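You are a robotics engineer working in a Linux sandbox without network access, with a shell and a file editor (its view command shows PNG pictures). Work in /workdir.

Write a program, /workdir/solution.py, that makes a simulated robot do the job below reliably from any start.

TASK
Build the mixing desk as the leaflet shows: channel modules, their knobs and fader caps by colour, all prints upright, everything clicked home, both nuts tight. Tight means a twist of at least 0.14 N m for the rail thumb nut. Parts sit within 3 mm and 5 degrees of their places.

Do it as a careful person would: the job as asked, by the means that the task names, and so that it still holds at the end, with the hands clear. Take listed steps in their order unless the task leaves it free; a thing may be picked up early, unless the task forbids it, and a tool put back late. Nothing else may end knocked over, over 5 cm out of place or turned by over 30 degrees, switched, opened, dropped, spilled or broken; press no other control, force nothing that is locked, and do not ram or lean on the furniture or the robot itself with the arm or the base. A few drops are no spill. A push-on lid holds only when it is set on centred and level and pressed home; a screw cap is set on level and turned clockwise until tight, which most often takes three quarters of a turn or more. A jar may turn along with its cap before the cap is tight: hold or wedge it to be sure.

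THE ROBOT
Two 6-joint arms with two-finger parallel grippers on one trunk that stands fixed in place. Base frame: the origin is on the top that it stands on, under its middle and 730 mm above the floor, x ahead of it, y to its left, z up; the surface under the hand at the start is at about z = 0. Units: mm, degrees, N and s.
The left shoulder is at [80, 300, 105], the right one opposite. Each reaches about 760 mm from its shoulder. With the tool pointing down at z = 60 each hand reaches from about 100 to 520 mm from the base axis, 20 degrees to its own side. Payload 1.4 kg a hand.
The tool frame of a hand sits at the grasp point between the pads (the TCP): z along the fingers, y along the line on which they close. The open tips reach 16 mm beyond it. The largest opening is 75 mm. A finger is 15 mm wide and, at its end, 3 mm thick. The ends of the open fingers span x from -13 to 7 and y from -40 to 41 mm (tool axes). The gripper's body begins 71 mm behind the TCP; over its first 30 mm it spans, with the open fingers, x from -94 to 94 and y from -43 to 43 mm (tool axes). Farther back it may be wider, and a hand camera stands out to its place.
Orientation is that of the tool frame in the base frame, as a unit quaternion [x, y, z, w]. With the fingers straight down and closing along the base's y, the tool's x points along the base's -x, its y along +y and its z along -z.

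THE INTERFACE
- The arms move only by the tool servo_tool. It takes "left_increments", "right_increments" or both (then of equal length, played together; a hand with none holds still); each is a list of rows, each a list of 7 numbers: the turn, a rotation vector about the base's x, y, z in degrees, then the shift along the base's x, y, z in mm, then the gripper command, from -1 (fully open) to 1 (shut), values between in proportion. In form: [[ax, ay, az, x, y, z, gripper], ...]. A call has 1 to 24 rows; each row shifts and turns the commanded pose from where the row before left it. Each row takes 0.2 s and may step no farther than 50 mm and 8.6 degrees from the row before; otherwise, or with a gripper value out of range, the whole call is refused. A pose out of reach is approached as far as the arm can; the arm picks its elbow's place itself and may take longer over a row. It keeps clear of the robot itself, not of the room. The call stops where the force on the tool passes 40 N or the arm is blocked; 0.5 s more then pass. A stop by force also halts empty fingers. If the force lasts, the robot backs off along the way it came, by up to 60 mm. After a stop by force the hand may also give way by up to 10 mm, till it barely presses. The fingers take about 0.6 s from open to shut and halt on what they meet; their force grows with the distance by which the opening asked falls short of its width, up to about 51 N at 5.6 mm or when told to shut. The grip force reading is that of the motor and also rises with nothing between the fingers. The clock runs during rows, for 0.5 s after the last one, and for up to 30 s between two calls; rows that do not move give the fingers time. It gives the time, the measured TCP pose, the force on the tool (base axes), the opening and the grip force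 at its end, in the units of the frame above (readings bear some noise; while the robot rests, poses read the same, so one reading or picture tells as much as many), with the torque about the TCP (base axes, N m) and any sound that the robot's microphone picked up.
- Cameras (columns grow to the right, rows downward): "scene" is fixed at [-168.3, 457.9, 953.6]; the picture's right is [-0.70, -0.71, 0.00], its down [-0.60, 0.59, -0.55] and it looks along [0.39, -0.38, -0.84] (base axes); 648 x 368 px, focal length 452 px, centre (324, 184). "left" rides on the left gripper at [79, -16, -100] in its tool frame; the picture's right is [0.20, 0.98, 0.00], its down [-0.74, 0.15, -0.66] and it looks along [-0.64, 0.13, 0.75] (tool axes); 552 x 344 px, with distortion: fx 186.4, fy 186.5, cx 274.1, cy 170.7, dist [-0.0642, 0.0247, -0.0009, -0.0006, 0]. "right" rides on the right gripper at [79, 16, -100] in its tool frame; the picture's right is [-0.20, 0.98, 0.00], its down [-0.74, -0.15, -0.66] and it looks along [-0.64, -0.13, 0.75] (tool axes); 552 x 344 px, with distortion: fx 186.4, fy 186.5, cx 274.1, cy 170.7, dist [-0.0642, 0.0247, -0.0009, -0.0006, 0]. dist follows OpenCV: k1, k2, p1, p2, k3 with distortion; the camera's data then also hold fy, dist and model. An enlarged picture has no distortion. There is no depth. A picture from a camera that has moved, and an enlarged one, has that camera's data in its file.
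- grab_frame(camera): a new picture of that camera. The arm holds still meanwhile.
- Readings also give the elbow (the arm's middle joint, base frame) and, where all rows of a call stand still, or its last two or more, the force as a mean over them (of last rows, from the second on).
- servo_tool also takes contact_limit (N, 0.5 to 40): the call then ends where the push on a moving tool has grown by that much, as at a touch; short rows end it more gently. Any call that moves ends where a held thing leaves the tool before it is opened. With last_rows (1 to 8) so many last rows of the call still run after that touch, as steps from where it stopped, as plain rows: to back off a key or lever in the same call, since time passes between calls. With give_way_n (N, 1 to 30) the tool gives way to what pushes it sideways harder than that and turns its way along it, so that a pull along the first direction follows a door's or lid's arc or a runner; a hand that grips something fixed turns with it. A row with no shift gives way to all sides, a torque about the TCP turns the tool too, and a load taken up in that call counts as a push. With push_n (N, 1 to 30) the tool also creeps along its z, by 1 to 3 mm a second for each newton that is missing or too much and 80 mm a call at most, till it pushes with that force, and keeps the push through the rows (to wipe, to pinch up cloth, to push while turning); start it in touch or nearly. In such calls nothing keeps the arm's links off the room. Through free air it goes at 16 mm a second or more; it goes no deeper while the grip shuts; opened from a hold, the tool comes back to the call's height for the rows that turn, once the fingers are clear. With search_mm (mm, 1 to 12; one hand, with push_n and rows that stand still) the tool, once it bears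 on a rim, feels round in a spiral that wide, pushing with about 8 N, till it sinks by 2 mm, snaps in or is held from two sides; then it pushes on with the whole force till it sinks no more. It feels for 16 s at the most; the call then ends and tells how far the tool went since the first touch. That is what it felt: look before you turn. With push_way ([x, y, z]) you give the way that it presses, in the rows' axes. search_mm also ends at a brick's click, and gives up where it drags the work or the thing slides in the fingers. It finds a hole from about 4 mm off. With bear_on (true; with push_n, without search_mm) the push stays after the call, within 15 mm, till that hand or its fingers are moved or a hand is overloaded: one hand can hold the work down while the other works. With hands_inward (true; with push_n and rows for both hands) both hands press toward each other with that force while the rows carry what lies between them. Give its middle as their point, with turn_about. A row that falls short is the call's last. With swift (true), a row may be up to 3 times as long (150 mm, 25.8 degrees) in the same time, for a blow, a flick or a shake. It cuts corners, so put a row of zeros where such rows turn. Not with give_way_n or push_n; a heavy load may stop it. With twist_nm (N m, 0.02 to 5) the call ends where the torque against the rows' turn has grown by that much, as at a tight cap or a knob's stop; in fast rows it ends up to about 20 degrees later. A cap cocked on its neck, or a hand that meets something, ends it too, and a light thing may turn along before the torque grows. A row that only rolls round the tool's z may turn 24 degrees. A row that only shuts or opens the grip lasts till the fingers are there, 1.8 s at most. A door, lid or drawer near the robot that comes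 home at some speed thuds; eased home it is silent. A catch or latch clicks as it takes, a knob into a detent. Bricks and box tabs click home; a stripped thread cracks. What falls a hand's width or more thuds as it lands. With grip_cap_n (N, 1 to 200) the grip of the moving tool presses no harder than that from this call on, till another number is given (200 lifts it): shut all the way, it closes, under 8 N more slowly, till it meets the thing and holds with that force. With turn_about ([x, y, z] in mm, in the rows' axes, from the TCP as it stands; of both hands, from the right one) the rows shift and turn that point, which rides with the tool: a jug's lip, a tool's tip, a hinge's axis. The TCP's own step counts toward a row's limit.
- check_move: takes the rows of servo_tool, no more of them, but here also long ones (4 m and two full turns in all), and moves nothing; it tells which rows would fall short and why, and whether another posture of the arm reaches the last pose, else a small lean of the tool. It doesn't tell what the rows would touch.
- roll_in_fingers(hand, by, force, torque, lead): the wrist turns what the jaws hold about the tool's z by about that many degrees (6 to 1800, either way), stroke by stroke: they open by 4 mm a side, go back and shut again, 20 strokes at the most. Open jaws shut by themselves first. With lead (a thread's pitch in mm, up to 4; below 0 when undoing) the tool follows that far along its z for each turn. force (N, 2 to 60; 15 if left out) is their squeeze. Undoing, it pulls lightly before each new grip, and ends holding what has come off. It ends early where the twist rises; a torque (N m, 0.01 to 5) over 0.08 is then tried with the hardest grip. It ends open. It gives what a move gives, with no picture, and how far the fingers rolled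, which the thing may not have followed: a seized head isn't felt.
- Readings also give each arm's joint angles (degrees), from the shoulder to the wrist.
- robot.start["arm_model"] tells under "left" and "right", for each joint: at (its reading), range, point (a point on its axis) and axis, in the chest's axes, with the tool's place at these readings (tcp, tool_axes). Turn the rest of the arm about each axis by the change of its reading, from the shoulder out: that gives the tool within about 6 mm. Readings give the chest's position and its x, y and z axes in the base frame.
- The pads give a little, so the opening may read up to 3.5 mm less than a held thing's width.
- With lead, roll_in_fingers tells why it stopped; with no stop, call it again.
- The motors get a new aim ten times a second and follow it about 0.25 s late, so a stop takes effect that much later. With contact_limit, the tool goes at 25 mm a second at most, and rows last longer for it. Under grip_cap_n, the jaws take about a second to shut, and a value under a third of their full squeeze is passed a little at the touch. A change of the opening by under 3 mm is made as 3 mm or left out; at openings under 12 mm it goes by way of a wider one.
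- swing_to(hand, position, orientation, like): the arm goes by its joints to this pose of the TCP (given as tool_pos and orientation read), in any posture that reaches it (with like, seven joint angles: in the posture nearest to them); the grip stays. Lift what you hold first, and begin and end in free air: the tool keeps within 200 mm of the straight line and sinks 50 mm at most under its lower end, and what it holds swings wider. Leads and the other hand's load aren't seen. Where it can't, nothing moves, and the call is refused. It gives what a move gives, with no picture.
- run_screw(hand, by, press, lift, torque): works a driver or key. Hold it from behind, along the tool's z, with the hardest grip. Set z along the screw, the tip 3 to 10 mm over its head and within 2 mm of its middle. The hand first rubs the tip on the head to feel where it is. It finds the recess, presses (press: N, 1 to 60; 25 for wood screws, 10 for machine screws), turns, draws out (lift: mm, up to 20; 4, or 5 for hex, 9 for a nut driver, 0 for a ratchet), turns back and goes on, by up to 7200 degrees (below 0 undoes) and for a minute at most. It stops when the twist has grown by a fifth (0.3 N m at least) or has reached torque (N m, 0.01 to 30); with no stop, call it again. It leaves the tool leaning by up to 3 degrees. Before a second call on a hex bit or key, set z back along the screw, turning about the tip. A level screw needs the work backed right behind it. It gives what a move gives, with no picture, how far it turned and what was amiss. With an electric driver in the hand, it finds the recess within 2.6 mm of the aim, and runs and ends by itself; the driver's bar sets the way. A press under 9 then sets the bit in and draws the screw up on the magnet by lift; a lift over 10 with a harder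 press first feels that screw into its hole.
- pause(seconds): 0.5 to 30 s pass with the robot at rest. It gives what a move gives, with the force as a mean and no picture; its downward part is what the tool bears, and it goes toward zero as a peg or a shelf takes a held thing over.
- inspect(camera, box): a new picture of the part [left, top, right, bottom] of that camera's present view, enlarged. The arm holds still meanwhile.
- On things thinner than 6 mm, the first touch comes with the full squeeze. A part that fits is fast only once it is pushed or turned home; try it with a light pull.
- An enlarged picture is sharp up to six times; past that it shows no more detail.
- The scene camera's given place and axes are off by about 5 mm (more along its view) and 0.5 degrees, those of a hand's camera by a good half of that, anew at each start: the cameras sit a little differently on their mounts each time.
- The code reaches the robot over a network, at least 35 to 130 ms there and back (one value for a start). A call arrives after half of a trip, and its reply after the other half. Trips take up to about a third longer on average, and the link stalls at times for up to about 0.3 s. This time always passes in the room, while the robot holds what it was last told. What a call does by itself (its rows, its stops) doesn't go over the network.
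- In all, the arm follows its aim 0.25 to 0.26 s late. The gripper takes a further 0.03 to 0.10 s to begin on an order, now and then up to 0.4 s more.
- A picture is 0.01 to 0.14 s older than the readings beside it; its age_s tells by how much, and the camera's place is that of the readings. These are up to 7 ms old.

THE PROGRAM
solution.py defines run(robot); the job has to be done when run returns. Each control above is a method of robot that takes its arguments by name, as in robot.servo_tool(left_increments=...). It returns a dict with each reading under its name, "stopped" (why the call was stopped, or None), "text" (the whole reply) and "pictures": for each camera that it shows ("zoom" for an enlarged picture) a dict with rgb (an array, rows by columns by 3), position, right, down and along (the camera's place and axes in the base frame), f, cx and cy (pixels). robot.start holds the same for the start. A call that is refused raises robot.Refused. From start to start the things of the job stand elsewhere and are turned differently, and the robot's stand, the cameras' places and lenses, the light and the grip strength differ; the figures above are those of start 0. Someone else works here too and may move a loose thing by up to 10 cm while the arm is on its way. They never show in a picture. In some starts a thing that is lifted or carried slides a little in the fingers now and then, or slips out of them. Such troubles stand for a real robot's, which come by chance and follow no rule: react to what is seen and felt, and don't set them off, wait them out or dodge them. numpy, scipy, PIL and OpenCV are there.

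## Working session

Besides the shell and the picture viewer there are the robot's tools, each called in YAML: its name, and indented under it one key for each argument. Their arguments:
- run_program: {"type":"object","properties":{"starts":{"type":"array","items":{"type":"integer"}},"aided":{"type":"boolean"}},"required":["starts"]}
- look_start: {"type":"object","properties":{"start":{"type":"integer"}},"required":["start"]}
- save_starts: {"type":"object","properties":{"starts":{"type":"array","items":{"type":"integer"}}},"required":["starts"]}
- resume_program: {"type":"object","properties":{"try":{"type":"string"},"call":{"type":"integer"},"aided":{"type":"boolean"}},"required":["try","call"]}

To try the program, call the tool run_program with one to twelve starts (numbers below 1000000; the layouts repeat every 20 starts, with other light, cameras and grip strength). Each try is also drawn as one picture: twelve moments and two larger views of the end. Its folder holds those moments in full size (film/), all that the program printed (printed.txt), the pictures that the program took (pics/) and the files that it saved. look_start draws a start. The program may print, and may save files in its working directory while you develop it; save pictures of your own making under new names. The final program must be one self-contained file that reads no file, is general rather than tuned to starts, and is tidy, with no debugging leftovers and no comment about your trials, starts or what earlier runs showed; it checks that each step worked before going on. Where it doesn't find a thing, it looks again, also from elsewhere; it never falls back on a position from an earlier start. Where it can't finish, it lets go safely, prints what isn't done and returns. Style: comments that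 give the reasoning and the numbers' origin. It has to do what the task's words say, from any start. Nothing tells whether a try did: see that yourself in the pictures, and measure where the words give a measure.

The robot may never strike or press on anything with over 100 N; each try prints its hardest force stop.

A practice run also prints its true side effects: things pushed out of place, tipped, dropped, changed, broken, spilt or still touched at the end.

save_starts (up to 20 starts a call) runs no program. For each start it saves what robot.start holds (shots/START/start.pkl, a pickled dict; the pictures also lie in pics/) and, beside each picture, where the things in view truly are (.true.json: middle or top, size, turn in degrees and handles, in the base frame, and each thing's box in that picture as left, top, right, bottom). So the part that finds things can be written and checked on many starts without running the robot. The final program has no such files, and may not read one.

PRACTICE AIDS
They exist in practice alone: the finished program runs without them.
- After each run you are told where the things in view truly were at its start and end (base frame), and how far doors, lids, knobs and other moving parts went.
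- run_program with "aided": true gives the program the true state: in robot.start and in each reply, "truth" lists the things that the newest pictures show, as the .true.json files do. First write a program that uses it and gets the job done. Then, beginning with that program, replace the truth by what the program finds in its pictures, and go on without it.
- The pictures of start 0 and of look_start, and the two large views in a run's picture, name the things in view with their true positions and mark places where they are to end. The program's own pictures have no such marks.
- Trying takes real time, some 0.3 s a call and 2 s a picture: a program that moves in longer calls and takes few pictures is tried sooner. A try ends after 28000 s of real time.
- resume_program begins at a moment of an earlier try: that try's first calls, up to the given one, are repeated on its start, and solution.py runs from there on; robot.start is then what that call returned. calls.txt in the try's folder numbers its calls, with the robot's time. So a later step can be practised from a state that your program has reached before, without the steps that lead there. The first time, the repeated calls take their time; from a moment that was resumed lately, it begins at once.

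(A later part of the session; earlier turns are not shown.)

```bash
cd /workdir && cat src/35_room.py src/40_arm.py
```

```text
# --------------------------------------------------------------------------
# What is in the way
# --------------------------------------------------------------------------

def disc(radius):
    return cv2.getStructuringElement(cv2.MORPH_ELLIPSE, (2 * radius + 1, 2 * radius + 1))


def at_height(eye, rays, z):
    return eye + rays * ((z - eye[2]) / np.minimum(rays[..., 2:], -1e-3))


class Room:
    """The height of everything on the table, as a map of 2 mm cells."""

    CELL, CORNER, CELLS = 2.0, np.array([-520.0, -900.0]), np.array([450, 900])
    # The map is also kept with everything grown sideways by so many cells.
    GROWTH = np.array([0, 1, 2, 4, 7, 12, 20, 28, 36])

    def __init__(self, items, under=None):
        self.height = under.height.copy() if under else np.full(self.CELLS, TABLE, np.float32)
        for shape, T in items:
            for solid in shape.solids:
                self.add(solid, T)

    def cells(self, points):
        index = np.rint((points[..., :2] - self.CORNER) / self.CELL).astype(int)
        return tuple(np.moveaxis(np.clip(index, 0, self.CELLS - 1), -1, 0))

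    def add(self, solid, T):
        corners = apply(T, solid.corners)
        rows, columns = (np.arange(index[0], index[1] + 1) for index in
                         self.cells(np.array([corners.min(0) - 4, corners.max(0) + 4])))
        normals = solid.normals @ T[:3, :3].T
        # Half a cell is added sideways, so that thin things fall on one.
        offsets = solid.offsets + normals @ place(T) + norm(normals[:, :2]) * self.CELL / 2
        x, y = self.CORNER[0] + self.CELL * rows, self.CORNER[1] + self.CELL * columns
        rise = np.where(abs(normals[:, 2]) < 1e-6, 1e-6, normals[:, 2])
        z = (offsets - x[:, None, None] * normals[:, 0] - y[:, None] * normals[:, 1]) / rise
        top, bottom = z[..., rise > 0].min(-1), z[..., rise < 0].max(-1)
        window = np.ix_(rows, columns)
        self.height[window] = np.maximum(self.height[window], np.where(top > bottom, top, TABLE))

    def height_at(self, points):
        return self.height[self.cells(points)]

    def grown(self):
        maps = [self.height]
        for by in np.diff(self.GROWTH):
            maps.append(cv2.dilate(maps[-1], disc(by)))
        return np.stack(maps, -1)

    def gaps(self, points, radii):
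        """The clearance of balls. Heights are known better than places and count double."""
        above = (points[..., 2] - radii).astype(np.float32)[..., None]
        beside = ((self.GROWTH + 0.5) * self.CELL - radii[:, None]).astype(np.float32)
        return np.minimum(2 * (above - self.grown[self.cells(points)]), beside).max(-1)

    def ground(self, eye, ray, rise):
        """The height of what a thing lies on whose middle is on the ray, so far above it."""
        points = at_height(eye, ray, np.arange(60, TABLE - 1, -2)[:, None] + rise)
        heights = self.height_at(points)
        height = heights[np.argmax(heights >= points[:, 2] - rise - 0.1)]
        # Parts lie between the racks' bars and beside the block rather than on them.
        return height if height > BLOCK_TOP + 1 else min(height, BOARD)

    def shows(self, points, eyes):
        """Whether nothing stands between points and eyes, but for the first 20 mm."""
        way = eyes - points
        ray = np.linspace(points + 20 * unit(way), points + 0.8 * way, 40)
        return (ray[..., 2] > self.height_at(ray)).all(0)


# --------------------------------------------------------------------------
# The arms
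# --------------------------------------------------------------------------

# Axes, links and ranges as in robot.start["arm_model"]. The joints are waist,
# shoulder, elbow, wrist pitch, wrist side tilt and roll.
AXES = (Z, Y, Y, Y, X, Z)
LINKS = (at(20, 0, 0), at(0, 0, 264), at(-60, 0, 245), at(0, 0, 74), HERE, at(44, 0, 166.3))
LOWEST, HIGHEST = np.array([[-148, -88, 16, -88, -88, -118], [148, 118, 175, 88, 88, 118]])
SHOULDER = np.eye(6)[1]
# Drawn in, with the fingers down and as high as the wrist then allows.
TUCKED = np.array([0.0, 0, 92, 85, 0, 0])
WIDEST, TIP = 75.0, 16.0
UPPER_ARM = Shape([drum((37, 37), (-300, 40), sides=12)], pitch=400)
# What the readings miss, as standard deviations: the joints' zeros, their sag
# under the hand's weight, the pose of the arm's foot and the camera's mount.
ERRORS = np.array([0.1, 2, 2, 3, 3, 3] + [0.3] * 6 + [1, 1, 4, 30, 30, 12] + [0.5] * 3 + [2.5] * 3)
# What even the calibrated readings miss: backlash and the links' bending.
PLAY = leeway(0.12, 0.5)
# Degrees by which each joint gives way to 1 N m, as read while pressing.
SOFTNESS = np.array([0.15, 0.12, 0.17, 4, 4, 4])
# The joints' friction shows as up to 5 N, so this much is a sure sign of contact.
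TOUCH = 6.5


def chain(q):
    """The frames of shoulder, elbow, wrist, knuckle (twice) and tool, from the arm's foot."""
    links = (turn(axis, q[..., i]) @ LINKS[i] for i, axis in enumerate(AXES))
    return list(itertools.accumulate(links, np.matmul))


def solve(T):
    """The joint angles for tool poses given from the arm's foot; nan where there are none."""
    knuckle = apply(T, -place(LINKS[5]))
    waist = np.arctan2(knuckle[..., 1], knuckle[..., 0])
    M = turn(Z, -np.degrees(waist)) @ T
    pitch = np.arctan2(M[..., 0, 2], M[..., 2, 2]) % (2 * np.pi)
    out, up = norm(knuckle[..., :2]) - 20 - 74 * np.sin(pitch), knuckle[..., 2] - 74 * np.cos(pitch)
    upper, fore = 264, np.hypot(245, 60)
    with np.errstate(invalid="ignore"):
        bend = np.arccos((out ** 2 + up ** 2 - upper ** 2 - fore ** 2) / (2 * upper * fore))
    shoulder = np.arctan2(out, up) - np.arctan2(fore * np.sin(bend), upper + fore * np.cos(bend))
    elbow = bend + np.arctan2(60, 245)
    side, roll = np.arcsin(np.clip(-M[..., 1, 2], -1, 1)), np.arctan2(M[..., 1, 0], M[..., 1, 1])
    return np.degrees(np.stack([waist, shoulder, elbow, pitch - shoulder - elbow, side, roll], -1))


def spare_range(q):
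    """Degrees to the nearest end of a joint's range; negative out of reach."""
    return np.nan_to_num(np.minimum(q - LOWEST, HIGHEST - q).min(-1), nan=-99)


def levers(q, point):
    """About each joint, the lever of a downward force on a point of the tool."""
    frames = chain(q)
    point = apply(frames[5], point)
    return np.stack([dot(np.cross(Z, point - place(F)), F[..., :3, :3] @ axis)
                     for F, axis in zip([HERE] + frames, AXES)], -1)


def loads(q):
    """The levers of the hand's weight, each as a share of a long one."""
    return levers(q, (-29, 0, -96)) / (1, 400, 300, 150, 70, 15)


@functools.cache
def hand_shape(opening):
    """Fingers, body and drive in the tool frame."""
    # z, back edge, inner and outer face of a finger, from its tip to its root.
    levels = ((TIP, -4.9, 0, 2.5), (-9.6, -26.4, 0.6, 7.5), (-38, -51, 2.2, 19.6),
              (-49.3, -74, 2.9, 24.4), (-62, -96, 2, 27))
    rings = [[rectangle((back, 7), sorted(side * (opening / 2 + t) for t in faces), z)
              for side in (-1, 1)] for z, back, *faces in levels]
    solids = [Solid(root, tip) for tips, roots in zip(rings, rings[1:])
              for tip, root in zip(tips, roots)]
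    solids += [box((-97, 9), (-44, 44), (-88, -62)), drum((31, 31), (-166, -88), (-44, 0), 8)]
    return Shape(solids, pitch=50)


def balls(points, radius):
    return np.c_[points, np.full(len(points), radius)]


@functools.cache
def hand_balls(opening, sign):
    """The hand as rows of x, y, z and radius, densest at the fingertips."""
    solids = hand_shape(opening).solids
    camera = np.array([87, -18 * sign, -110])
    return np.vstack([balls(s.skin(4), 0) for s in solids[:2]]
                     + [balls(s.skin(12), 2) for s in solids[2:4]]
                     + [balls(s.skin(20), 7) for s in solids[4:]]
                     + [balls(np.linspace((-20, 0, -130), camera, 6), 14), balls([camera], 24)])


@functools.cache
def lookouts():
    """Joint angles that hold the hand, pointing more or less down, above all parts."""
    low, high = np.array([[-115, -25, 35, 45, -35, -112], [115, 55, 130, 85, 35, 112]])
    q = np.random.default_rng(0).uniform(low, high, (60000, 6))
    T = chain(q)[5]
    return q[(abs(T[:, 2, 3] - 95) < 55) & (T[:, 2, 2] < -0.72) & (norm(T[:, :2, 3]) > 130)][:6000]


def camera_pose(picture):
    axes = np.c_[picture["right"], picture["down"], picture["along"]]
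    return at(picture["position"]) @ nudge(np.r_[rotvec(axes), 0, 0, 0])


class Arm:
    """One arm: its readings, its calibration against the desk and its moves.

    Joint angles are always readings or commands; poses are always true ones.
    """

    def __init__(self, robot, name):
        self.robot, self.name, self.sign = robot, name, 1 if name == "left" else -1
        self.foot = self.stand = at(60, 300 * self.sign, 105)
        self.errors, self.doubt, self.sightings = np.zeros(24), np.diag(ERRORS), []
        # What the last picture of the desk says is still amiss just where the hand is.
        self.shift, self.clicks = HERE, 0
        self.note(robot.start)
        self.aim, self.span, self.load = self.q, WIDEST, np.zeros((0, 4))
        self.lens, self.cast = robot.start["pictures"][name], np.ones(3)
        self.mount = inv(self.foot @ chain(self.q)[5]) @ camera_pose(self.lens)

    def note(self, reply):
        def reading(what):
            return np.array(reply[f"{self.name}_{what}"], float)

        j, mirror = reading("joint angles"), -self.sign
        q = np.array([mirror * j[0], j[1], j[3], j[4], mirror * (j[5] - 90), mirror * j[6]])
        # The tool's place is given more finely than the angles are.
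        T = chain(q)[5]
        finer = solve(at(reading("tool_pos") - place(self.foot @ T)) @ T)
        self.q = finer if abs(finer - q).max() < 0.5 else q
        self.opening = float(reading("opening"))
        self.force, self.torque = (self.stand[:3, :3] @ reading(r) for r in ("ft_force", "torque"))

    def ask(self, tool, **arguments):
        """Call the robot and count the clicks that it has heard."""
        try:
            reply = tool(**arguments)
        except self.robot.Refused as why:
            raise Setback(f"the {self.name} arm refused: {why}") from None
        sounds = [line for line in reply["text"].splitlines() if line.startswith("heard")]
        self.clicks += any("snap" in line or "click" in line for line in sounds)
        return reply

    # Where the arm truly is

    def base(self, errors):
        return self.shift @ nudge(errors[12:18], place(self.stand)) @ self.stand

    def frames(self, q, errors=None):
        e = self.errors if errors is None else errors
        base = self.base(e)
        return [base @ F for F in chain(q + e[:6] + e[6:12] * loads(q))]

    def camera(self, q, errors=None):
        e = self.errors if errors is None else errors
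        return self.frames(q, e)[5] @ self.mount @ nudge(e[18:])

    def joints(self, T):
        q = solve(inv(self.base(self.errors)) @ T) - self.errors[:6]
        return q - self.errors[6:12] * loads(q)

    @property
    def tool(self):
        return self.frames(self.q)[5]

    def misses(self, q, seen, errors):
        """The steps by which desks seen from the camera lie off the true one, and their
        slopes against the errors."""
        def steps(e):
            desk = self.camera(q, e) @ seen
            return np.concatenate([rotvec(desk), place(desk)], -1)

        now = steps(errors)
        return now, np.stack([steps(errors + 0.01 * e) - now for e in np.eye(24)], -1) * 100

    def spread(self):
        """How far the desk may seem to lie off its place in a picture taken now."""
        J = self.misses(self.q, inv(self.camera(self.q)), self.errors)[1] @ self.doubt
        return np.linalg.cholesky(J @ J.T + 4 * PLAY ** 2)

    def learn(self, view, desk):
        """Add a fit of the desk and estimate the errors anew from all fits so far."""
        self.shift = HERE
        scatter = inv(desk.information + 1e-4 * np.eye(6)) + PLAY ** 2
        self.sightings.append((self.q, inv(view.T) @ desk.T, inv(np.linalg.cholesky(scatter))))
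        q, seen, whiten = (np.array(column) for column in zip(*self.sightings))
        trust = np.ones(len(q))
        for _ in range(3):
            miss, slope = self.misses(q, seen, self.errors)
            J = (whiten @ slope * trust[:, None, None]).reshape(-1, 24) * ERRORS
            miss = dot(whiten, miss[:, None])
            doubt = inv(J.T @ J + np.eye(24))
            change = -doubt @ (J.T @ (miss * trust[:, None]).ravel() + self.errors / ERRORS)
            self.errors = self.errors + ERRORS * change
            # A fit that disagrees with the rest by over four deviations counts less.
            left = miss + (whiten @ slope) @ (ERRORS * change)
            trust = 1 / np.sqrt(1 + dot(left, left) / 16)
        self.doubt = ERRORS[:, None] * np.linalg.cholesky(doubt)

    def anchor(self, view, desk):
        """Take the hand to be just where a fit of the desk, made in this posture, puts it."""
        self.shift = inv(desk.T) @ view.T @ inv(self.camera(self.q)) @ self.shift

    # Pictures

    def look(self, blockers, point=None, radius=0.0):
        """The whole view, or as large a one as shows a ball about the point."""
        T = self.camera(self.q)
        frames = self.frames(self.q)
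        blockers = [*blockers, (UPPER_ARM, frames[1]),
                    (hand_shape(round(self.opening + 1)), frames[5])]
        view = View(self.lens, T)
        half = view.size / 2
        zoom = 1 if point is None else half[1] * norm(point - view.eye) / view.focal[1] / radius
        if zoom < 1.1:
            picture = self.ask(self.robot.grab_frame, camera=self.name)["pictures"][self.name]
        else:
            half = half / min(zoom, 6)
            middle = np.clip(view.project(point), half, view.size - half)
            window = np.r_[middle - half, middle + half].tolist()
            picture = self.ask(self.robot.inspect, camera=self.name, box=window)["pictures"]["zoom"]
        view = View(picture, T, blockers)
        view.rgb /= self.cast
        return view

    # Moves

    def clearance(self, room, q, hand):
        """The least gap between the room and the forearm or the balls that ride on the tool,
        or between those and the upper arm."""
        frames = self.frames(q)
        elbow, wrist, knuckle = (place(F) for F in frames[1:4])
        links = np.concatenate([np.linspace(elbow, wrist, 7, axis=-2),
                                np.linspace(wrist, knuckle, 3, axis=-2)], -2)
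        points = np.concatenate([apply(frames[5], hand[:, :3]), links], -2)
        own = apply(inv(frames[1]) @ frames[5], hand[:, :3])
        own[..., 2] -= np.clip(own[..., 2], -264, 0)
        return np.minimum(room.gaps(points, np.r_[hand[:, 3], np.full(10, 42)]).min(-1),
                          (norm(own) - hand[:, 3] - 40).min(-1))

    def play(self, path, rest=1, **options):
        """Command a list of joint angles row by row, then so many rows of rest."""
        path = np.vstack([self.aim, *path, *[path[-1]] * rest])
        T = chain(path)[5]
        rows = np.c_[rotvec(T[1:] @ inv(T[:-1])), np.diff(place(T), axis=0),
                     np.full(len(T) - 1, 1 - 2 * self.span / WIDEST)].round(4)
        for first in range(0, len(rows), 24):
            options[f"{self.name}_increments"] = rows[first:first + 24].tolist()
            reply = self.ask(self.robot.servo_tool, **options)
            self.note(reply)
            self.aim = self.q if reply["stopped"] else path[min(first + 24, len(rows))]
            if reply["stopped"]:
                raise Setback(reply["stopped"])

    def glide(self, T, pace=10, gain=1.0, **options):
        """Move the tool straight to a pose nearby, by so many mm a row.

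        The command moves by what is left to go, so that repeated calls take up
        the few mm by which the joints' friction holds the tool back.
        """
        now = self.tool
        step = gain * step_of(T @ inv(now), place(now))
        count = int(1 + max(norm(step[:3]) / 6, norm(step[3:]) / pace))
        line = [nudge(step * k / count, place(now)) @ now for k in range(count + 1)]
        q = self.joints(np.array(line))
        path = self.aim + q[1:] - q[0]
        if spare_range(path).min() < -1.5:
            raise Setback(f"the {self.name} arm cannot reach")
        self.play(path, **options)

    def settle(self, T, tolerance):
        """Glide on till the readings put the fingertips where T has them, or they touch."""
        for _ in range(4):
            if norm(self.force) > 1.5 * TOUCH:
                return self.relax()
            if norm(apply(self.tool, TIP * Z) - apply(T, TIP * Z)) < tolerance:
                break
            self.glide(T, gain=0.85)

    def lower(self, by):
        self.glide(at(0, 0, -by) @ self.tool)

    def bear(self, force, point=TIP * Z):
        """Press straight down with a point of the tool that is in touch with something.

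        The wrist is so soft that a hand which is merely sent downwards pushes along
        the line from wrist to fingertips: that cocks a part and shoves the desk. So
        each joint is commanded ahead of its reading by just its share of the force.
        """
        aim = self.q + SOFTNESS * levers(self.q, point) * force / 1000
        self.play(stepped([self.aim, np.clip(aim, LOWEST - 1.5, HIGHEST + 1.5)], 20, 6)[1:])

    def relax(self):
        """Take back all push. The links spring back too, so it takes two goes."""
        for _ in range(2):
            self.bear(0)

    def grip(self, span):
        self.span = float(np.clip(span, 0, WIDEST))
        self.play([self.aim])

    def follow(self, corners, pace=35):
        """Go through joint angles in free air, by so many mm a row."""
        self.play(stepped([self.aim, *corners], pace, 7.5)[1:])
        # At rest the joints stand about where they are commanded. Leaning towards
        # their readings mends what is not known of the command after a stop.
        self.aim = (self.aim + self.q) / 2

    def waypoints(self, ends):
        """The two ends of a way, the same raised or drawn in, and lookouts between them."""
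        tucked = np.c_[ends[:, 0], np.tile(TUCKED[1:], (2, 1))]
        detours = norm(lookouts()[:, None] - ends).sum(1)
        stops = np.vstack([*(ends - lift * SHOULDER for lift in (0, 5, 12, 22)),
                           self.joints(at(0, 0, 30) @ self.frames(ends)[5]),
                           tucked, tucked - 20 * SHOULDER,
                           lookouts()[np.argsort(detours)[:1500:50]]])
        return stops[spare_range(stops) >= min(spare_range(ends).min(), 0)]

    def travel(self, room, goal):
        """Go to the joint angles by the shortest way that stays clear. The legs between
        waypoints are checked only as they come into question."""
        if spare_range(goal) < -1.5:
            raise Setback(f"the {self.name} arm cannot reach")
        hand = np.vstack([hand_balls(round(max(self.opening, self.span)), self.sign), self.load])
        ends = np.array([self.aim, goal])
        tight, tips = self.clearance(room, ends, hand), place(self.frames(ends)[5])
        stops, lack, least = self.waypoints(ends), {}, {}
        cost = norm(stops[:, None] - stops) + 3
        while True:
            before, legs = shortest_path(cost, indices=0, return_predecessors=True)[1], [(1, 1)]
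            while legs[0][0]:
                legs.insert(0, (before[legs[0][0]], legs[0][0]))
            legs.pop()
            if set(legs) <= set(lack):
                break
            for leg in set(legs) - set(lack):
                path = stepped(stops[list(leg)], 10, 4)
                gaps = self.clearance(room, path, hand)
                # 24 mm allow for corners cut at speed; near its ends a way may be as tight as they.
                need = (tight - 3 + norm(place(self.frames(path)[5])[:, None] - tips) / 4).min(1)
                lack[leg], least[leg] = max((np.minimum(need, 24) - gaps).max(), 0), gaps.min()
                cost[leg] += 10 * lack[leg] + 3 * lack[leg] ** 2
        if min(map(least.get, legs)) < min(tight.min() - 5, 2):
            raise Setback(f"the {self.name} arm finds no clear way")
        self.shift = HERE
        self.follow([stops[k] for _, k in legs], 35 if max(map(lack.get, legs)) < 8 else 10)


def stepped(corners, shift, angle):
    """A path through joint angles with steps of the tool of at most so many mm and degrees."""
    path = [corners[0]]
    for a, b in zip(corners, corners[1:]):
        T = chain(np.linspace(a, b, 13))[5]
        steps = 12 * max(norm(np.diff(place(T), axis=0)).max() / shift,
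                         norm(rotvec(T[1:] @ inv(T[:-1]))).max() / angle)
        path += list(np.linspace(a, b, int(np.ceil(steps - 1e-6)) + 1)[1:])
    return np.array(path + [corners[-1]] * (len(path) == 1))
```

```bash
cd /workdir && cat src/45_parts.py src/50_bench.py
```

```text
# --------------------------------------------------------------------------
# The parts
# --------------------------------------------------------------------------

HALF_TURNS = (turn(X, 180), turn(Y, 180), turn(Z, 180))
# Between two pictures the camera's own pose is off by about DRIFT. Far from the desk,
# where the calibration is less sure, or after a nudge, a part may seem as far as ASTRAY.
DRIFT, ASTRAY = leeway(0.4, 1.0), leeway((2, 2, 5), (7, 7, 2.5))
# How far a part that rests on a known surface may be from its pose in the map.
RESTING = leeway((0.6, 0.6, 3), (2, 2, 1))

Holds = namedtuple("Holds", "T width cost")


def heighten(doubt, up, by, accuracy):
    """The likeliest step, and the covariance left, once a thing is found so much higher."""
    row = np.r_[0, 0, 0, up]
    gain = doubt @ row / (row @ doubt @ row + accuracy ** 2)
    return gain * by, doubt - np.outer(gain, row @ doubt)


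def pinching(middle, axis, angle, flip, depth):
    """The tool's pose that shuts along an axis, its fingertips so far past a point."""
    sideways = at(middle) @ nudge(np.r_[swing(Y, axis), 0, 0, 0])
    return sideways @ turn(Y, angle) @ turn(Z, flip) @ at(0, 0, depth - TIP)


class Part:
    """A part of the kit, its seat and what is known of where it is.

    Each kind sets:
    same      turns that leave it as it is
    alike     turns that leave only its body's outline about as it is
    rests     turns from upright into the ways it can lie on a flat top, best first
    carded    whether it plugs in by a card, and so ends just where it should
    stands    whether upright is one of these, or needs a rack or a lucky balance
    lean      how far off a rest it may be let go and still fall into it
    pinches   where to hold it: the point between the pads, their axis, the width, a cost
    depths    how far the fingertips may pass that point, each with a cost
    entry     the way from where it first meets its seat till it is home
    feet      the points that have to meet their holes
    push      the most force (N) to push it home with, or 0 if it is no push fit
    thread    how much of the entry has to be screwed
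    slides    how much of the entry it may slide by itself
    slip      about how far it may sink in the fingers and still be held
    """

    same, alike, rests = (HERE,), HALF_TURNS, (HERE,)
    # Push fits take up to 30 N; at 40 N the robot would back off.
    holder, least_score, long, push, thread, slides = None, 0.62, False, 31, 0, 0
    carded, stands, lean, slip, depths = False, True, 24, 4, ((4, 0), (1.5, 0.5), (-1, 1.5))

    def __init__(self, name, shape, seat, tone="metal"):
        self.name, self.shape, self.seat, self.tone = name, shape, seat, tone
        self.skin = np.vstack([s.skin(4) for s in shape.solids])
        self.T, self.doubt, self.evidence, self.last_seen = None, None, None, np.zeros(3)
        # While it has not been seen, the arms keep clear of where it is likely to be.
        self.likely = self.holder
        # A nut is seated once it is on its stud, but done only when it is tight.
        self.seated = self.done = False
        # How often it has been put down, and from which sides it has been looked at.
        self.layovers, self.bearings = 0, []

    @property
    def middle(self):
        return apply(self.T, self.shape.centre)

    @property
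    def goal(self):
        """How far the hand has to be able to take it."""
        return at(0, 0, self.thread + self.slides) @ self.seat

    @property
    def lift(self):
        """How far to raise it, to be clear of its seat or of what it lay on."""
        return self.entry - self.thread - self.slides + 15

    @property
    def flips(self):
        middle = self.shape.centre
        return np.array([at(middle) @ R @ at(-middle) for R in (HERE, *self.alike)])

    def clears(self, hold, opening):
        """The gap between the part and a hand that is open so far."""
        hand = hand_balls(round(opening), 1)
        return (self.shape.gaps(apply(hold, hand[:, :3])) - hand[:, 3] / 2).min()

    def holds(self):
        """Tool poses in its frame at which only the pads touch it, with widths and costs."""
        holds = []
        for (middle, axis, width, cost), flip, angle, (depth, toll) in itertools.product(
                self.pinches, (0,) if isinstance(self, Round) else (0, 180), range(0, 360, 10),
                self.depths):
            T = pinching(middle, axis, angle, flip, depth)
            if self.clears(T, width + 2) > -0.5:
                holds.append((T, width, cost + toll))
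        return Holds(*map(np.array, zip(*holds)))

    def lying(self, R, middle):
        """Its pose when so turned, with its middle above a point of a flat top."""
        T = R @ at(-self.shape.centre)
        return at(middle[:2], middle[2] - apply(T, self.skin)[:, 2].min()) @ T

    def credible(self, view, found, share=0.35):
        """Whether a fit is good, with at least that share of the part's upper half in view."""
        points = apply(found.T, self.skin)
        return (found.score > self.least_score
                and view.shows(points[points[:, 2] > points[:, 2].mean()]).mean() > share)

    def marked_down(self, view, found):
        """The fit with a lower score, by how much of its paint lies outside its outline."""
        if self.tone not in TONES or found.score < self.least_score:
            return found
        scale = view.focal[0] / norm(apply(found.T, self.shape.centre) - view.eye)
        outside = 1 - view.covered((solid, found.T) for solid in self.shape.solids)
        away = cv2.distanceTransform(outside, cv2.DIST_L2, 3) / scale
        paint = view.tones[self.tone] & (away < 8) & ((away == 0) | (view.taken == 0))
        patches = cv2.connectedComponents(paint.view(np.uint8))[1]
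        own = away[np.isin(patches, patches[paint & (away == 0)])]
        return found._replace(score=found.score * (1 - 2 * (own > 1.5).sum() / (len(own) + 1)))

    def wears_its_tone(self, view, T):
        inside = view.covered([(self.shape.solids[0], T)])
        colours = view.rgb[inside > 0]
        shares = {tone: mask.mean() for tone, mask in tones(colours[None]).items()}
        chief = max(shares, key=shares.get)
        if self.tone in shares:
            return chief == self.tone and shares[chief] > 0.03
        around = np.median(view.rgb[cv2.dilate(inside, disc(12)) > inside].max(1))
        grey = np.ptp(colours, axis=1) < 0.28 * colours.max(1)
        black = (colours.max(1) < 0.6 * around).mean()
        return shares[chief] < 0.2 and (black > 0.15 if self.tone == "black" else
                                        black < 0.3 and grey.mean() > 0.4)

    def suppose(self, T):
        """Begin anew from a rough pose."""
        self.T, self.doubt = T, leeway(5, 4) ** 2
        self.evidence, self.bearings = np.zeros(len(self.flips)), []

    def adopt(self, view, found, floor):
        """Begin anew from a first sighting."""
        self.suppose(found.T)
        self.bearings.append((view.eye - self.middle)[:2])
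        # True sightings have a merit of 1.5 to 8 times the radius, shadows far less.
        if not self.study(view, floor) or self.evidence.max() < self.shape.radius:
            self.T = None

    def forget(self, nearby=False):
        if self.T is not None:
            self.last_seen, self.likely, self.T = self.middle, self.T if nearby else None, None

    def study(self, view, floor):
        """Add what a picture tells of its pose and of which way round it is."""
        T, spread = self.T, np.linalg.cholesky(self.doubt + DRIFT ** 2)
        near, far = (fit([(self.shape, T)], view, within) for within in (spread, ASTRAY))
        if far.score > near.score + 0.05:
            T, spread = far.T, leeway(2, 2)
        first = T @ inv(self.flips[self.evidence.argmax()])
        fits = [self.marked_down(view, self.refit(view, first @ flip, spread, floor))
                for flip in self.flips]
        if not self.credible(view, max(fits, key=merit)):
            return False
        self.evidence += [merit(found) for found in fits]
        best = fits[self.evidence.argmax()]
        self.T, self.doubt = best.T, best.covariance
        return True

    def refit(self, view, T, spread, floor):
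        """A picture tells little of a part's distance and lean; that it rests on something
        tells more. Only where that fits worse may it lean on what is not in the map."""
        free = fit([(self.shape, T)], view, spread)
        resting = fit([(self.shape, self.settled(free.T, view.eye, floor))], view, RESTING)
        return resting if merit(resting) > 0.85 * merit(free) else free

    def settled(self, T, eye, floor):
        """The pose that it would sink into while its middle stays on the line of sight."""
        for _ in range(4):
            points, middle = apply(T, self.skin), apply(T, self.shape.centre)
            # The map makes things a little wider than they are.
            below = np.min([floor.height_at(points + 2 * aside) for aside in (X, Y, -X, -Y)], 0)
            # Each point rises with two leans (by degree) and with the middle.
            rises = np.c_[np.radians(np.cross(points - middle, Z))[:, :2], np.ones(len(points))]
            *leans, rise = linprog(Z, -rises, points[:, 2] - below,
                                   bounds=[(-6, 6), (-6, 6), (None, None)]).x
            shift = at_height(eye, middle - eye, middle[2] + rise) - middle
            T = nudge(np.r_[leans, 0, shift], middle) @ T
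        return T

    @property
    def sure(self):
        """Whether it has shown clearly, and its prints and holes have told which way round
        it is by 12 mm of edges. Four further looks have to do in any case."""
        second, best = np.sort(self.evidence)[-2:]
        return best > max(second + 12, 3.5 * self.shape.radius) or len(self.bearings) > 4


class Module(Part):
    # On a flat top it leans on its card; on its side it can be held only ahead of the card.
    rests, stands, lean, long = (HERE, *turn(X, (32.5, -32.5, 90, -90))), False, 16, True
    pinches = [((x, 0, 10), Y, 34.6, abs(x) / 30) for x in (-24, 0, 24)]
    pinches += [((x, 0, 9.85), Z, 19.7, 2) for x in (-50, 51)]
    carded, entry, feet = True, CARD_DEPTH, [(x, 0, -CARD_DEPTH) for x in (-35, 35)]


class Rail(Part):
    same, alike, rests = (HERE, turn(Z, 180)), (turn(Y, 90),), (HERE, turn(Y, -90))
    lean, long, depths = 32, True, ((4, 0), (0, 0.3), (-3.5, 1))
    pinches = [((0, y, 10), axis, width, abs(y) / 15)
               for y in (-20, 0, 20) for axis, width in ((X, 18), (Z, 20))]
    entry, feet, push = STUD_HEIGHT - TAB_HEIGHT, [(0, y, 0) for y in (-52, 52)], 0
    # The fingertips may meet the modules before it is quite down.
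    slides = 7


class Round(Part):
    same, alike = turn(Z, np.arange(0, 360, 15)), (turn(X, 180),)
    rests, feet = turn(X, (0, 90, 180)), [(0, 0, 0)]


class Knob(Round):
    entry = SHAFT_HEIGHT - KNOB_GAP

    @property
    def pinches(self):
        return [(self.shape.centre, Y, 2 * norm(self.shape.corners[:, :2]).mean(), 0)]


class Nut(Round):
    # It tips over its collar's edge at 40 degrees.
    lean, pinches = 16, [((0, 0, 9.2), Y, 21.8, 0)]
    entry, push, thread = STUD_HEIGHT - TAB_HEIGHT - RAIL_HEIGHT, 0, 6


class Aerial(Round):
    rests, stands, holder = turn(X, (0, 90)), False, at(AERIAL_BLOCK, BLOCK_TOP)
    pinches = [((0, 0, z), Y, 13.9 - z / 15, z / 60) for z in (27, 47, 62)]
    entry, feet, slip = PLUG_DEPTH, [(0, 0, -PLUG_DEPTH)], 7

    def settled(self, T, eye, floor):
        # The map does not have the hole in its block.
        middle, height = apply(T, self.shape.centre), apply(self.holder, self.shape.centre)[2]
        if norm((place(T) - place(self.holder))[:2]) < 12 and angle_between(T[:3, 2], Z) < 15:
            return at(at_height(eye, middle - eye, height) - self.shape.centre)
        return super().settled(T, eye, floor)


class Cap(Part):
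    same, alike = (HERE, turn(Z, 180)), turn(X, (90, 180, 270))
    rests = (HERE, turn(X, 90), turn(Y, 90), turn(X, 180))
    pinches = [((0, 0, 8), Y, 15.6, 0), ((0, 0, 8), X, 23.6, 0.3), ((0, 0, 8), Z, 16, 1)]
    entry, feet = TANG_HEIGHT - CAP_GAP, [(x, 0, 0) for x in (-4, 4)]
    # It clicks at about 10 N; if it is stuck, much more would roll it off its tang.
    push = 17


class Battery(Part):
    rests = (HERE, *turn(Y, (33, -33, 90, -90)), *turn(X, (90, -90, 180)))
    stands, lean = False, 8
    # Lengthwise it leaves only 2.5 mm to each open finger.
    pinches = [((0, y, 14), X, 33.8, abs(y) / 30) for y in (-14, 0, 14)]
    pinches += [((0, 0, 13), Y, 70, 7)] + [((0, y, 13), Z, 26, 3) for y in (-29, 29)]
    carded, entry, feet = True, CARD_DEPTH, [(0, y, -CARD_DEPTH) for y in (-20, 20)]


class Meter(Part):
    rests = (HERE, *turn(X, (23, -23, 90, -90)), *turn(Y, (90, -90, 180)))
    stands, lean = False, 16
    pinches = [((0, 0, 12), X, 38, 0), ((0, 0, 12), Y, 52, 0.3)]
    carded, entry, feet = True, CARD_DEPTH, [(x, 0, -CARD_DEPTH) for x in (-14, 14)]

    def wears_its_tone(self, view, T):
        # Its face is not black, but tells enough by its print.
        return angle_between(T[:3, 2], view.eye - place(T)) < 70 or super().wears_its_tone(view, T)


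def kit():
    """All parts, in the leaflet's order."""
    modules = [Module(f"{c} module", module_shape(c), at(SLOTS[c], 0), c) for c in PAINTS]
    rail = Rail("rail", rail_shape(), at(np.mean(STUDS, 0), TAB_HEIGHT))
    nut = nut_shape()
    nuts = [Nut(f"{side} nut", nut, at(stud, TAB_HEIGHT + RAIL_HEIGHT))
            for side, stud in zip(("left", "right"), STUDS)]
    knobs = [Knob(f"{m.tone} knob", knob_shape((8.9, 8.1), 17, 6.95, PAINTS[m.tone]),
                  m.seat @ at(GAIN_X, 0, MODULE_HEIGHT + KNOB_GAP), m.tone) for m in modules]
    caps = [Cap(f"{m.tone} fader cap", cap_shape(m.tone),
                m.seat @ at(FADER_X, 0, MODULE_HEIGHT + CAP_GAP), m.tone) for m in modules]
    return [*modules, rail, *nuts, *knobs, *caps,
            Battery("battery", battery_shape(), at(BATTERY_SEAT, 0), "orange"),
            Meter("meter", meter_shape(), at(METER_SLOT, 0), "black"),
            Knob("master knob", master_shape(), at(MASTER_SHAFT, KNOB_GAP)),
            Knob("phones knob", knob_shape((11.8, 10.9), 17, 9.25), at(PHONES_SHAFT, KNOB_GAP),
                 "black"),
            Aerial("aerial", aerial_shape(), at(AERIAL_SOCKET, 0.5), "black")]


# --------------------------------------------------------------------------
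# The work place: finding the desk, calibrating against it, choosing views
# --------------------------------------------------------------------------

DESK, FURNITURE = desk_shape(), board_shape()
# The desk's dark grey top shows each camera's colour cast.
DESK_TOP, DESK_GREY = 10.0 * np.mgrid[-9:10, -13:14, :1].reshape(3, -1).T, (62, 65, 70)
# The leaflet on its easel, and the wall behind the board.
BACKDROP = Shape([Solid(rectangle((165.5, 344), (-184, 237), BOARD),
                        rectangle((307, 344), (-184, 237), 229)),
                  box((344, 400), (-900, 900), (TABLE, 700))], pitch=2000)
# From an arm's foot: its plate and waist, and what it takes up when it is parked.
PEDESTAL = Shape([box((-36, 42), (-104, 104), (-115, -97)), drum((52, 52), (-115, 45), sides=12)],
                 pitch=400)
PARKED = Shape([box((-60, 340), (-60, 60), (-115, 380))], pitch=800)
PARKING = 70
# From the base frame: the mast between the arms.
MAST = Shape([drum((58, 58), (-10, 40), sides=12), drum((46, 46), (40, 90), sides=12),
              drum((32, 32), (90, 700), sides=12)], pitch=800)


def spot_desk(view, top):
    """A rough pose of the desk, whose top lies at about that height.

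    The picture is laid flat and matched with the light marks on the desk. An
    uncalibrated camera is off by some degrees, so its lean is searched too.
    """
    cell, half = 2.5, 180
    bright = np.clip(view.rgb.max(-1), 0, 255).astype(np.uint8)
    marks = np.clip(bright - cv2.medianBlur(bright, 21).astype(np.float32), 0, 60)
    grid = cell * np.moveaxis(np.mgrid[-half:half, -half:half, :1][..., 0], 0, -1)
    ahead = view.eye + 200 * view.T[:3, 2]
    patterns = {}
    for yaw in range(-20, 21, 4):
        pattern = np.zeros((104, 124), np.float32)
        for mark in (m for m in DESK.marks if m.light >= 0):
            ring = apply(turn(Z, yaw), mark.outline)[:, 1::-1] / cell + (62, 52)
            cv2.fillPoly(pattern, [np.rint(16 * ring).astype(np.int32)], 0.6 + 0.4 * mark.light,
                         shift=4)
        patterns[yaw] = cv2.GaussianBlur(pattern, (0, 0), 1.2)
    # Some grain keeps blank stretches from matching by chance.
    grain = np.random.default_rng(0).uniform(0, 8, grid.shape[:2]).astype(np.float32)
    guesses = []
    for pitch, roll, rise in itertools.product((-3.5, 0, 3.5), (-3.5, 0, 3.5), (-14, 0, 14)):
        plane = nudge(np.array([pitch, roll, 0, 0, 0, rise]), view.eye) @ at(ahead[:2], top)
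        pixels = view.project(apply(plane, grid)).astype(np.float32)
        flat = cv2.GaussianBlur(cv2.remap(marks, pixels, None, cv2.INTER_LINEAR), (0, 0), 0.8)
        for yaw, pattern in patterns.items():
            _, match, _, (column, row) = cv2.minMaxLoc(
                cv2.matchTemplate(flat + grain, pattern, cv2.TM_CCOEFF_NORMED))
            guesses.append((match, plane @ at(grid[row + 52, column + 62]) @ turn(Z, yaw)))
    guesses.sort(key=lambda guess: -guess[0])
    best = max((fit([(DESK, T)], view, leeway(2, 6)) for _, T in guesses[:3]), key=merit)
    # The slots repeat, so the match may be one slot off.
    return max((fit([(DESK, best.T @ at(0, aside, 0))], view, leeway(1.5, 4), np.zeros(3))
                for aside in (0, SLOT_PITCH, -SLOT_PITCH)), key=merit)


def good_desk(found, least=0.6):
    return found.score > least and found.length > 700


class Bench:
    """The two arms and all that is known to stand around them."""

    def __init__(self, robot, parts):
        self.arms = [Arm(robot, "left"), Arm(robot, "right")]
        self.parts, self.chance = parts, np.random.default_rng(1)
        self.fixtures, self.floor = [], None
        # The desk stands loose on its board; all is placed from where it stood at first.
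        self.desk = HERE

    def in_reach(self, points):
        """Which places of the table a hand can get at."""
        feet = np.array([place(arm.stand)[:2] for arm in self.arms])
        near = norm(points[..., None, :2] - feet).min(-1) < 640
        return near & (points[..., 0] > feet[:, 0].mean() - 80) & (points[..., 0] < 315)

    def other(self, arm):
        return self.arms[arm is self.arms[0]]

    def furnish(self):
        feet = [arm.base(arm.errors) for arm in self.arms]
        mast = at((place(feet[0]) - place(feet[1])) / 2) @ feet[1]
        mast[:3, :3] = self.arms[0].stand[:3, :3]
        self.fixtures = [(DESK, self.desk), (FURNITURE, HERE), (BACKDROP, HERE),
                         (MAST, mast @ at(-60, 0, -105)), *((PEDESTAL, F) for F in feet)]
        self.floor = Room(self.fixtures + [(p.shape, p.T) for p in self.parts if p.seated])

    def placed(self, but=None):
        return [(p.shape, p.T) for p in self.parts if p.T is not None and p is not but]

    def things(self, but=None):
        return self.fixtures + self.placed(but)

    def room(self, arm, but=None):
        """What an arm has to keep clear of while the other is parked."""
        other = self.other(arm)
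        parked = other.base(other.errors) @ turn(Z, PARKING * other.sign)
        unseen = [(p.shape, p.likely) for p in self.parts if p.T is None and p.likely is not None]
        return Room([*self.placed(but), *unseen, (PARKED, parked)], self.floor)

    def parking(self, arm):
        return np.r_[PARKING * arm.sign, TUCKED[1:]]

    def parked(self, arm):
        return abs(arm.q - self.parking(arm)).max() < 3

    def park(self, arm):
        if not self.parked(arm):
            arm.travel(self.room(arm), self.parking(arm))

    def go(self, arm, goal, but=None):
        self.park(self.other(arm))
        arm.travel(self.room(arm, but), goal)

    def attempt(self, arm, goal):
        """Go to a lookout, if a way can be found; there are always others to choose."""
        with contextlib.suppress(Setback):
            self.go(arm, goal)
            return True

    def viewpoint(self, arm, point, wish, distance, but=None):
        """The cheapest lookout that shows a point from about that far, and its cost.

        wish gives a further cost for joint angles and the places of the camera.
        """
        q = lookouts()
        C = arm.camera(q)
        local = apply(inv(C), point)
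        slope = abs(local[:, :2] / np.maximum(local[:, 2:], 1) - (0, -0.1)) / (1.0, 0.6)
        steep = angle_between(place(C) - point, Z)
        cost = (slope.max(1) ** 2 + (steep / 35) ** 2 + ((norm(local) - distance) / 70) ** 2
                + abs(q - arm.q).max(1) / 150 + wish(q, place(C)) + 99 * (slope.max(1) > 1))
        best = np.argsort(cost)[:300]
        room, hand = self.room(arm, but), hand_balls(round(arm.span), arm.sign)
        above = np.r_[point[:2], max(point[2], room.height_at(point)) + 3]
        hidden = hand_shape(round(arm.span)).hides(
            apply(arm.mount, local[best]), place(arm.mount), 10)
        fine = ~hidden & room.shows(above, place(C[best]))
        fine &= arm.clearance(room, q[best], hand) > 30
        return (cost[best][fine][0], q[best][fine][0]) if fine.any() else (np.inf, None)

    def visit(self, point, wish, distance, but=None):
        """Bring the better placed camera to look at a point; returns its arm, if any."""
        offers = []
        for arm in self.arms:
            cost, q = self.viewpoint(arm, point, wish, distance, but)
            offers.append((cost + 0.5 * self.parked(arm), q, arm))
        for _, q, arm in sorted(offers, key=lambda offer: offer[0]):
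            if q is not None and self.attempt(arm, q):
                return arm

    def sweep(self, centre, size, margin):
        """Wide views that between them show a rectangle of the table, then a margin round it."""
        def outside(points):
            return norm(np.maximum(abs(points - centre)[:, :2] - np.divide(size, 2), 0))

        def whim(q, eyes):
            return self.chance.uniform(0, 1, len(q))

        cells = np.mgrid[-500:340:30, -890:900:30, :1].reshape(3, -1).T.astype(float)
        cells[:, 2] = self.floor.height_at(cells) + 8
        cells = cells[self.in_reach(cells) & (self.floor.gaps(cells, np.zeros(1)) > 15)
                      & (cells[:, 2] < 10) & (outside(cells) < margin)]
        focus = place(min(self.arms, key=self.parked).tool)
        while len(cells):
            first = np.argmin(outside(cells) + 0.3 * norm(cells - focus))
            focus = cells[norm(cells - cells[first]) < 160].mean(0)
            arm = self.visit(focus, whim, 260)
            done = norm(cells - cells[first]) < 35
            if arm:
                view = arm.look(self.things())
                done |= view.shows_well(cells)
                yield arm, view
            cells = cells[~done]

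    def find_desk(self):
        """Swing the drawn-in arms about until one sees the desk; from then on all is placed
        from it. Nothing is known yet of what stands where, so the hands go up first."""
        for arm in self.arms:
            arm.follow([arm.aim - 8 * SHOULDER, np.r_[arm.aim[0], TUCKED[1:]]])
        for waist, arm in itertools.product((-35, 0, -60, 30), self.arms):
            arm.follow([np.r_[waist * arm.sign, TUCKED[1:]]])
            desk = spot_desk(arm.look([]), -TABLE)
            arm.follow([self.parking(arm)])
            if good_desk(desk):
                yaw = rotvec(desk.T)[2]
                for each in self.arms:
                    each.stand = inv(at(place(desk.T)[:2], -TABLE) @ turn(Z, yaw)) @ each.foot
                return self.furnish()
        raise Setback("the desk is not to be seen")

    def calibrate(self, arm):
        """Look at the desk in postures that differ as much as they can."""
        def novelty(q, eyes):
            apart = [norm((q - known) / (40, 25, 25, 25, 20, 60)) for known, *_ in arm.sightings]
            return self.chance.uniform(0, 1, len(q)) - 1.5 * np.min(apart or [0], 0)

        greys = []
        for _ in range(16):
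            _, q = self.viewpoint(arm, np.zeros(3), novelty, 260)
            if q is None or not self.attempt(arm, q):
                continue
            view = arm.look(self.placed(), np.zeros(3), 150)
            desk = (fit([(DESK, HERE)], view, arm.spread(), np.zeros(3)) if arm.sightings
                    else spot_desk(view, 0))
            # Enlarged, the bare desk shows over 0.8 of its edges, and a false fit under 0.7.
            if arm.sightings and not good_desk(desk, 0.74):
                desk = spot_desk(view, 0)
            if good_desk(desk, 0.74):
                # Once more from close by, so that the first guess does not pull on it.
                arm.learn(view, fit([(DESK, desk.T)], view, leeway(1, 3), np.zeros(3), False))
                greys.append(np.median(view.paint(apply(desk.T, DESK_TOP)), 0))
            if len(arm.sightings) >= 8:
                tint = np.median(unit(np.array(greys) / DESK_GREY), 0)
                arm.cast = tint / tint.mean()
                return self.furnish()
        raise Setback(f"the {arm.name} arm could not be calibrated")

    def fit_desk(self, view, spread, guess=HERE):
        """Fit the desk with the parts whose cards have clicked into it. The pose returned is
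        the move by which they seem to lie off their places."""
        items, others = [(DESK, guess @ self.desk)], []
        for part in self.parts:
            if part.done and part.carded:
                items.append((part.shape, guess @ part.seat))
            elif part.T is not None:
                others.append((part.shape, guess @ part.T if part.seated else part.T))
        found = fit(items, view.behind(others), spread, np.zeros(3))
        return found._replace(T=found.T @ inv(self.desk))

    def check_desk(self):
        """See whether the desk has been shifted, by up to 12 cm, and take its seats along."""
        middle = place(self.desk)
        arm = self.visit(middle, lambda q, eyes: 0, 260)
        if not arm:
            return
        view, spread = arm.look([], middle, 200), leeway((0.5, 0.5, 5), (10, 10, 2))
        found = self.fit_desk(view, spread)
        if not good_desk(found, 0.7):
            shifts = 24.0 * np.mgrid[-5:6, -5:6, :1].reshape(3, -1).T
            found = max((self.fit_desk(view, spread, at(s)) for s in shifts), key=merit)
        found = self.fit_desk(view, leeway(1, 4), found.T)
        step = step_of(found.T, middle) * (0, 0, 1, 1, 1, 0)
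        # Anything less may as well be the calibration's error.
        if good_desk(found) and (norm(step[3:]) > 3 or abs(step[2]) > 0.7):
            move = nudge(step, middle)
            self.desk = move @ self.desk
            for part in self.parts:
                part.seat, part.T = move @ part.seat, move @ part.T if part.seated else part.T
            self.furnish()
```

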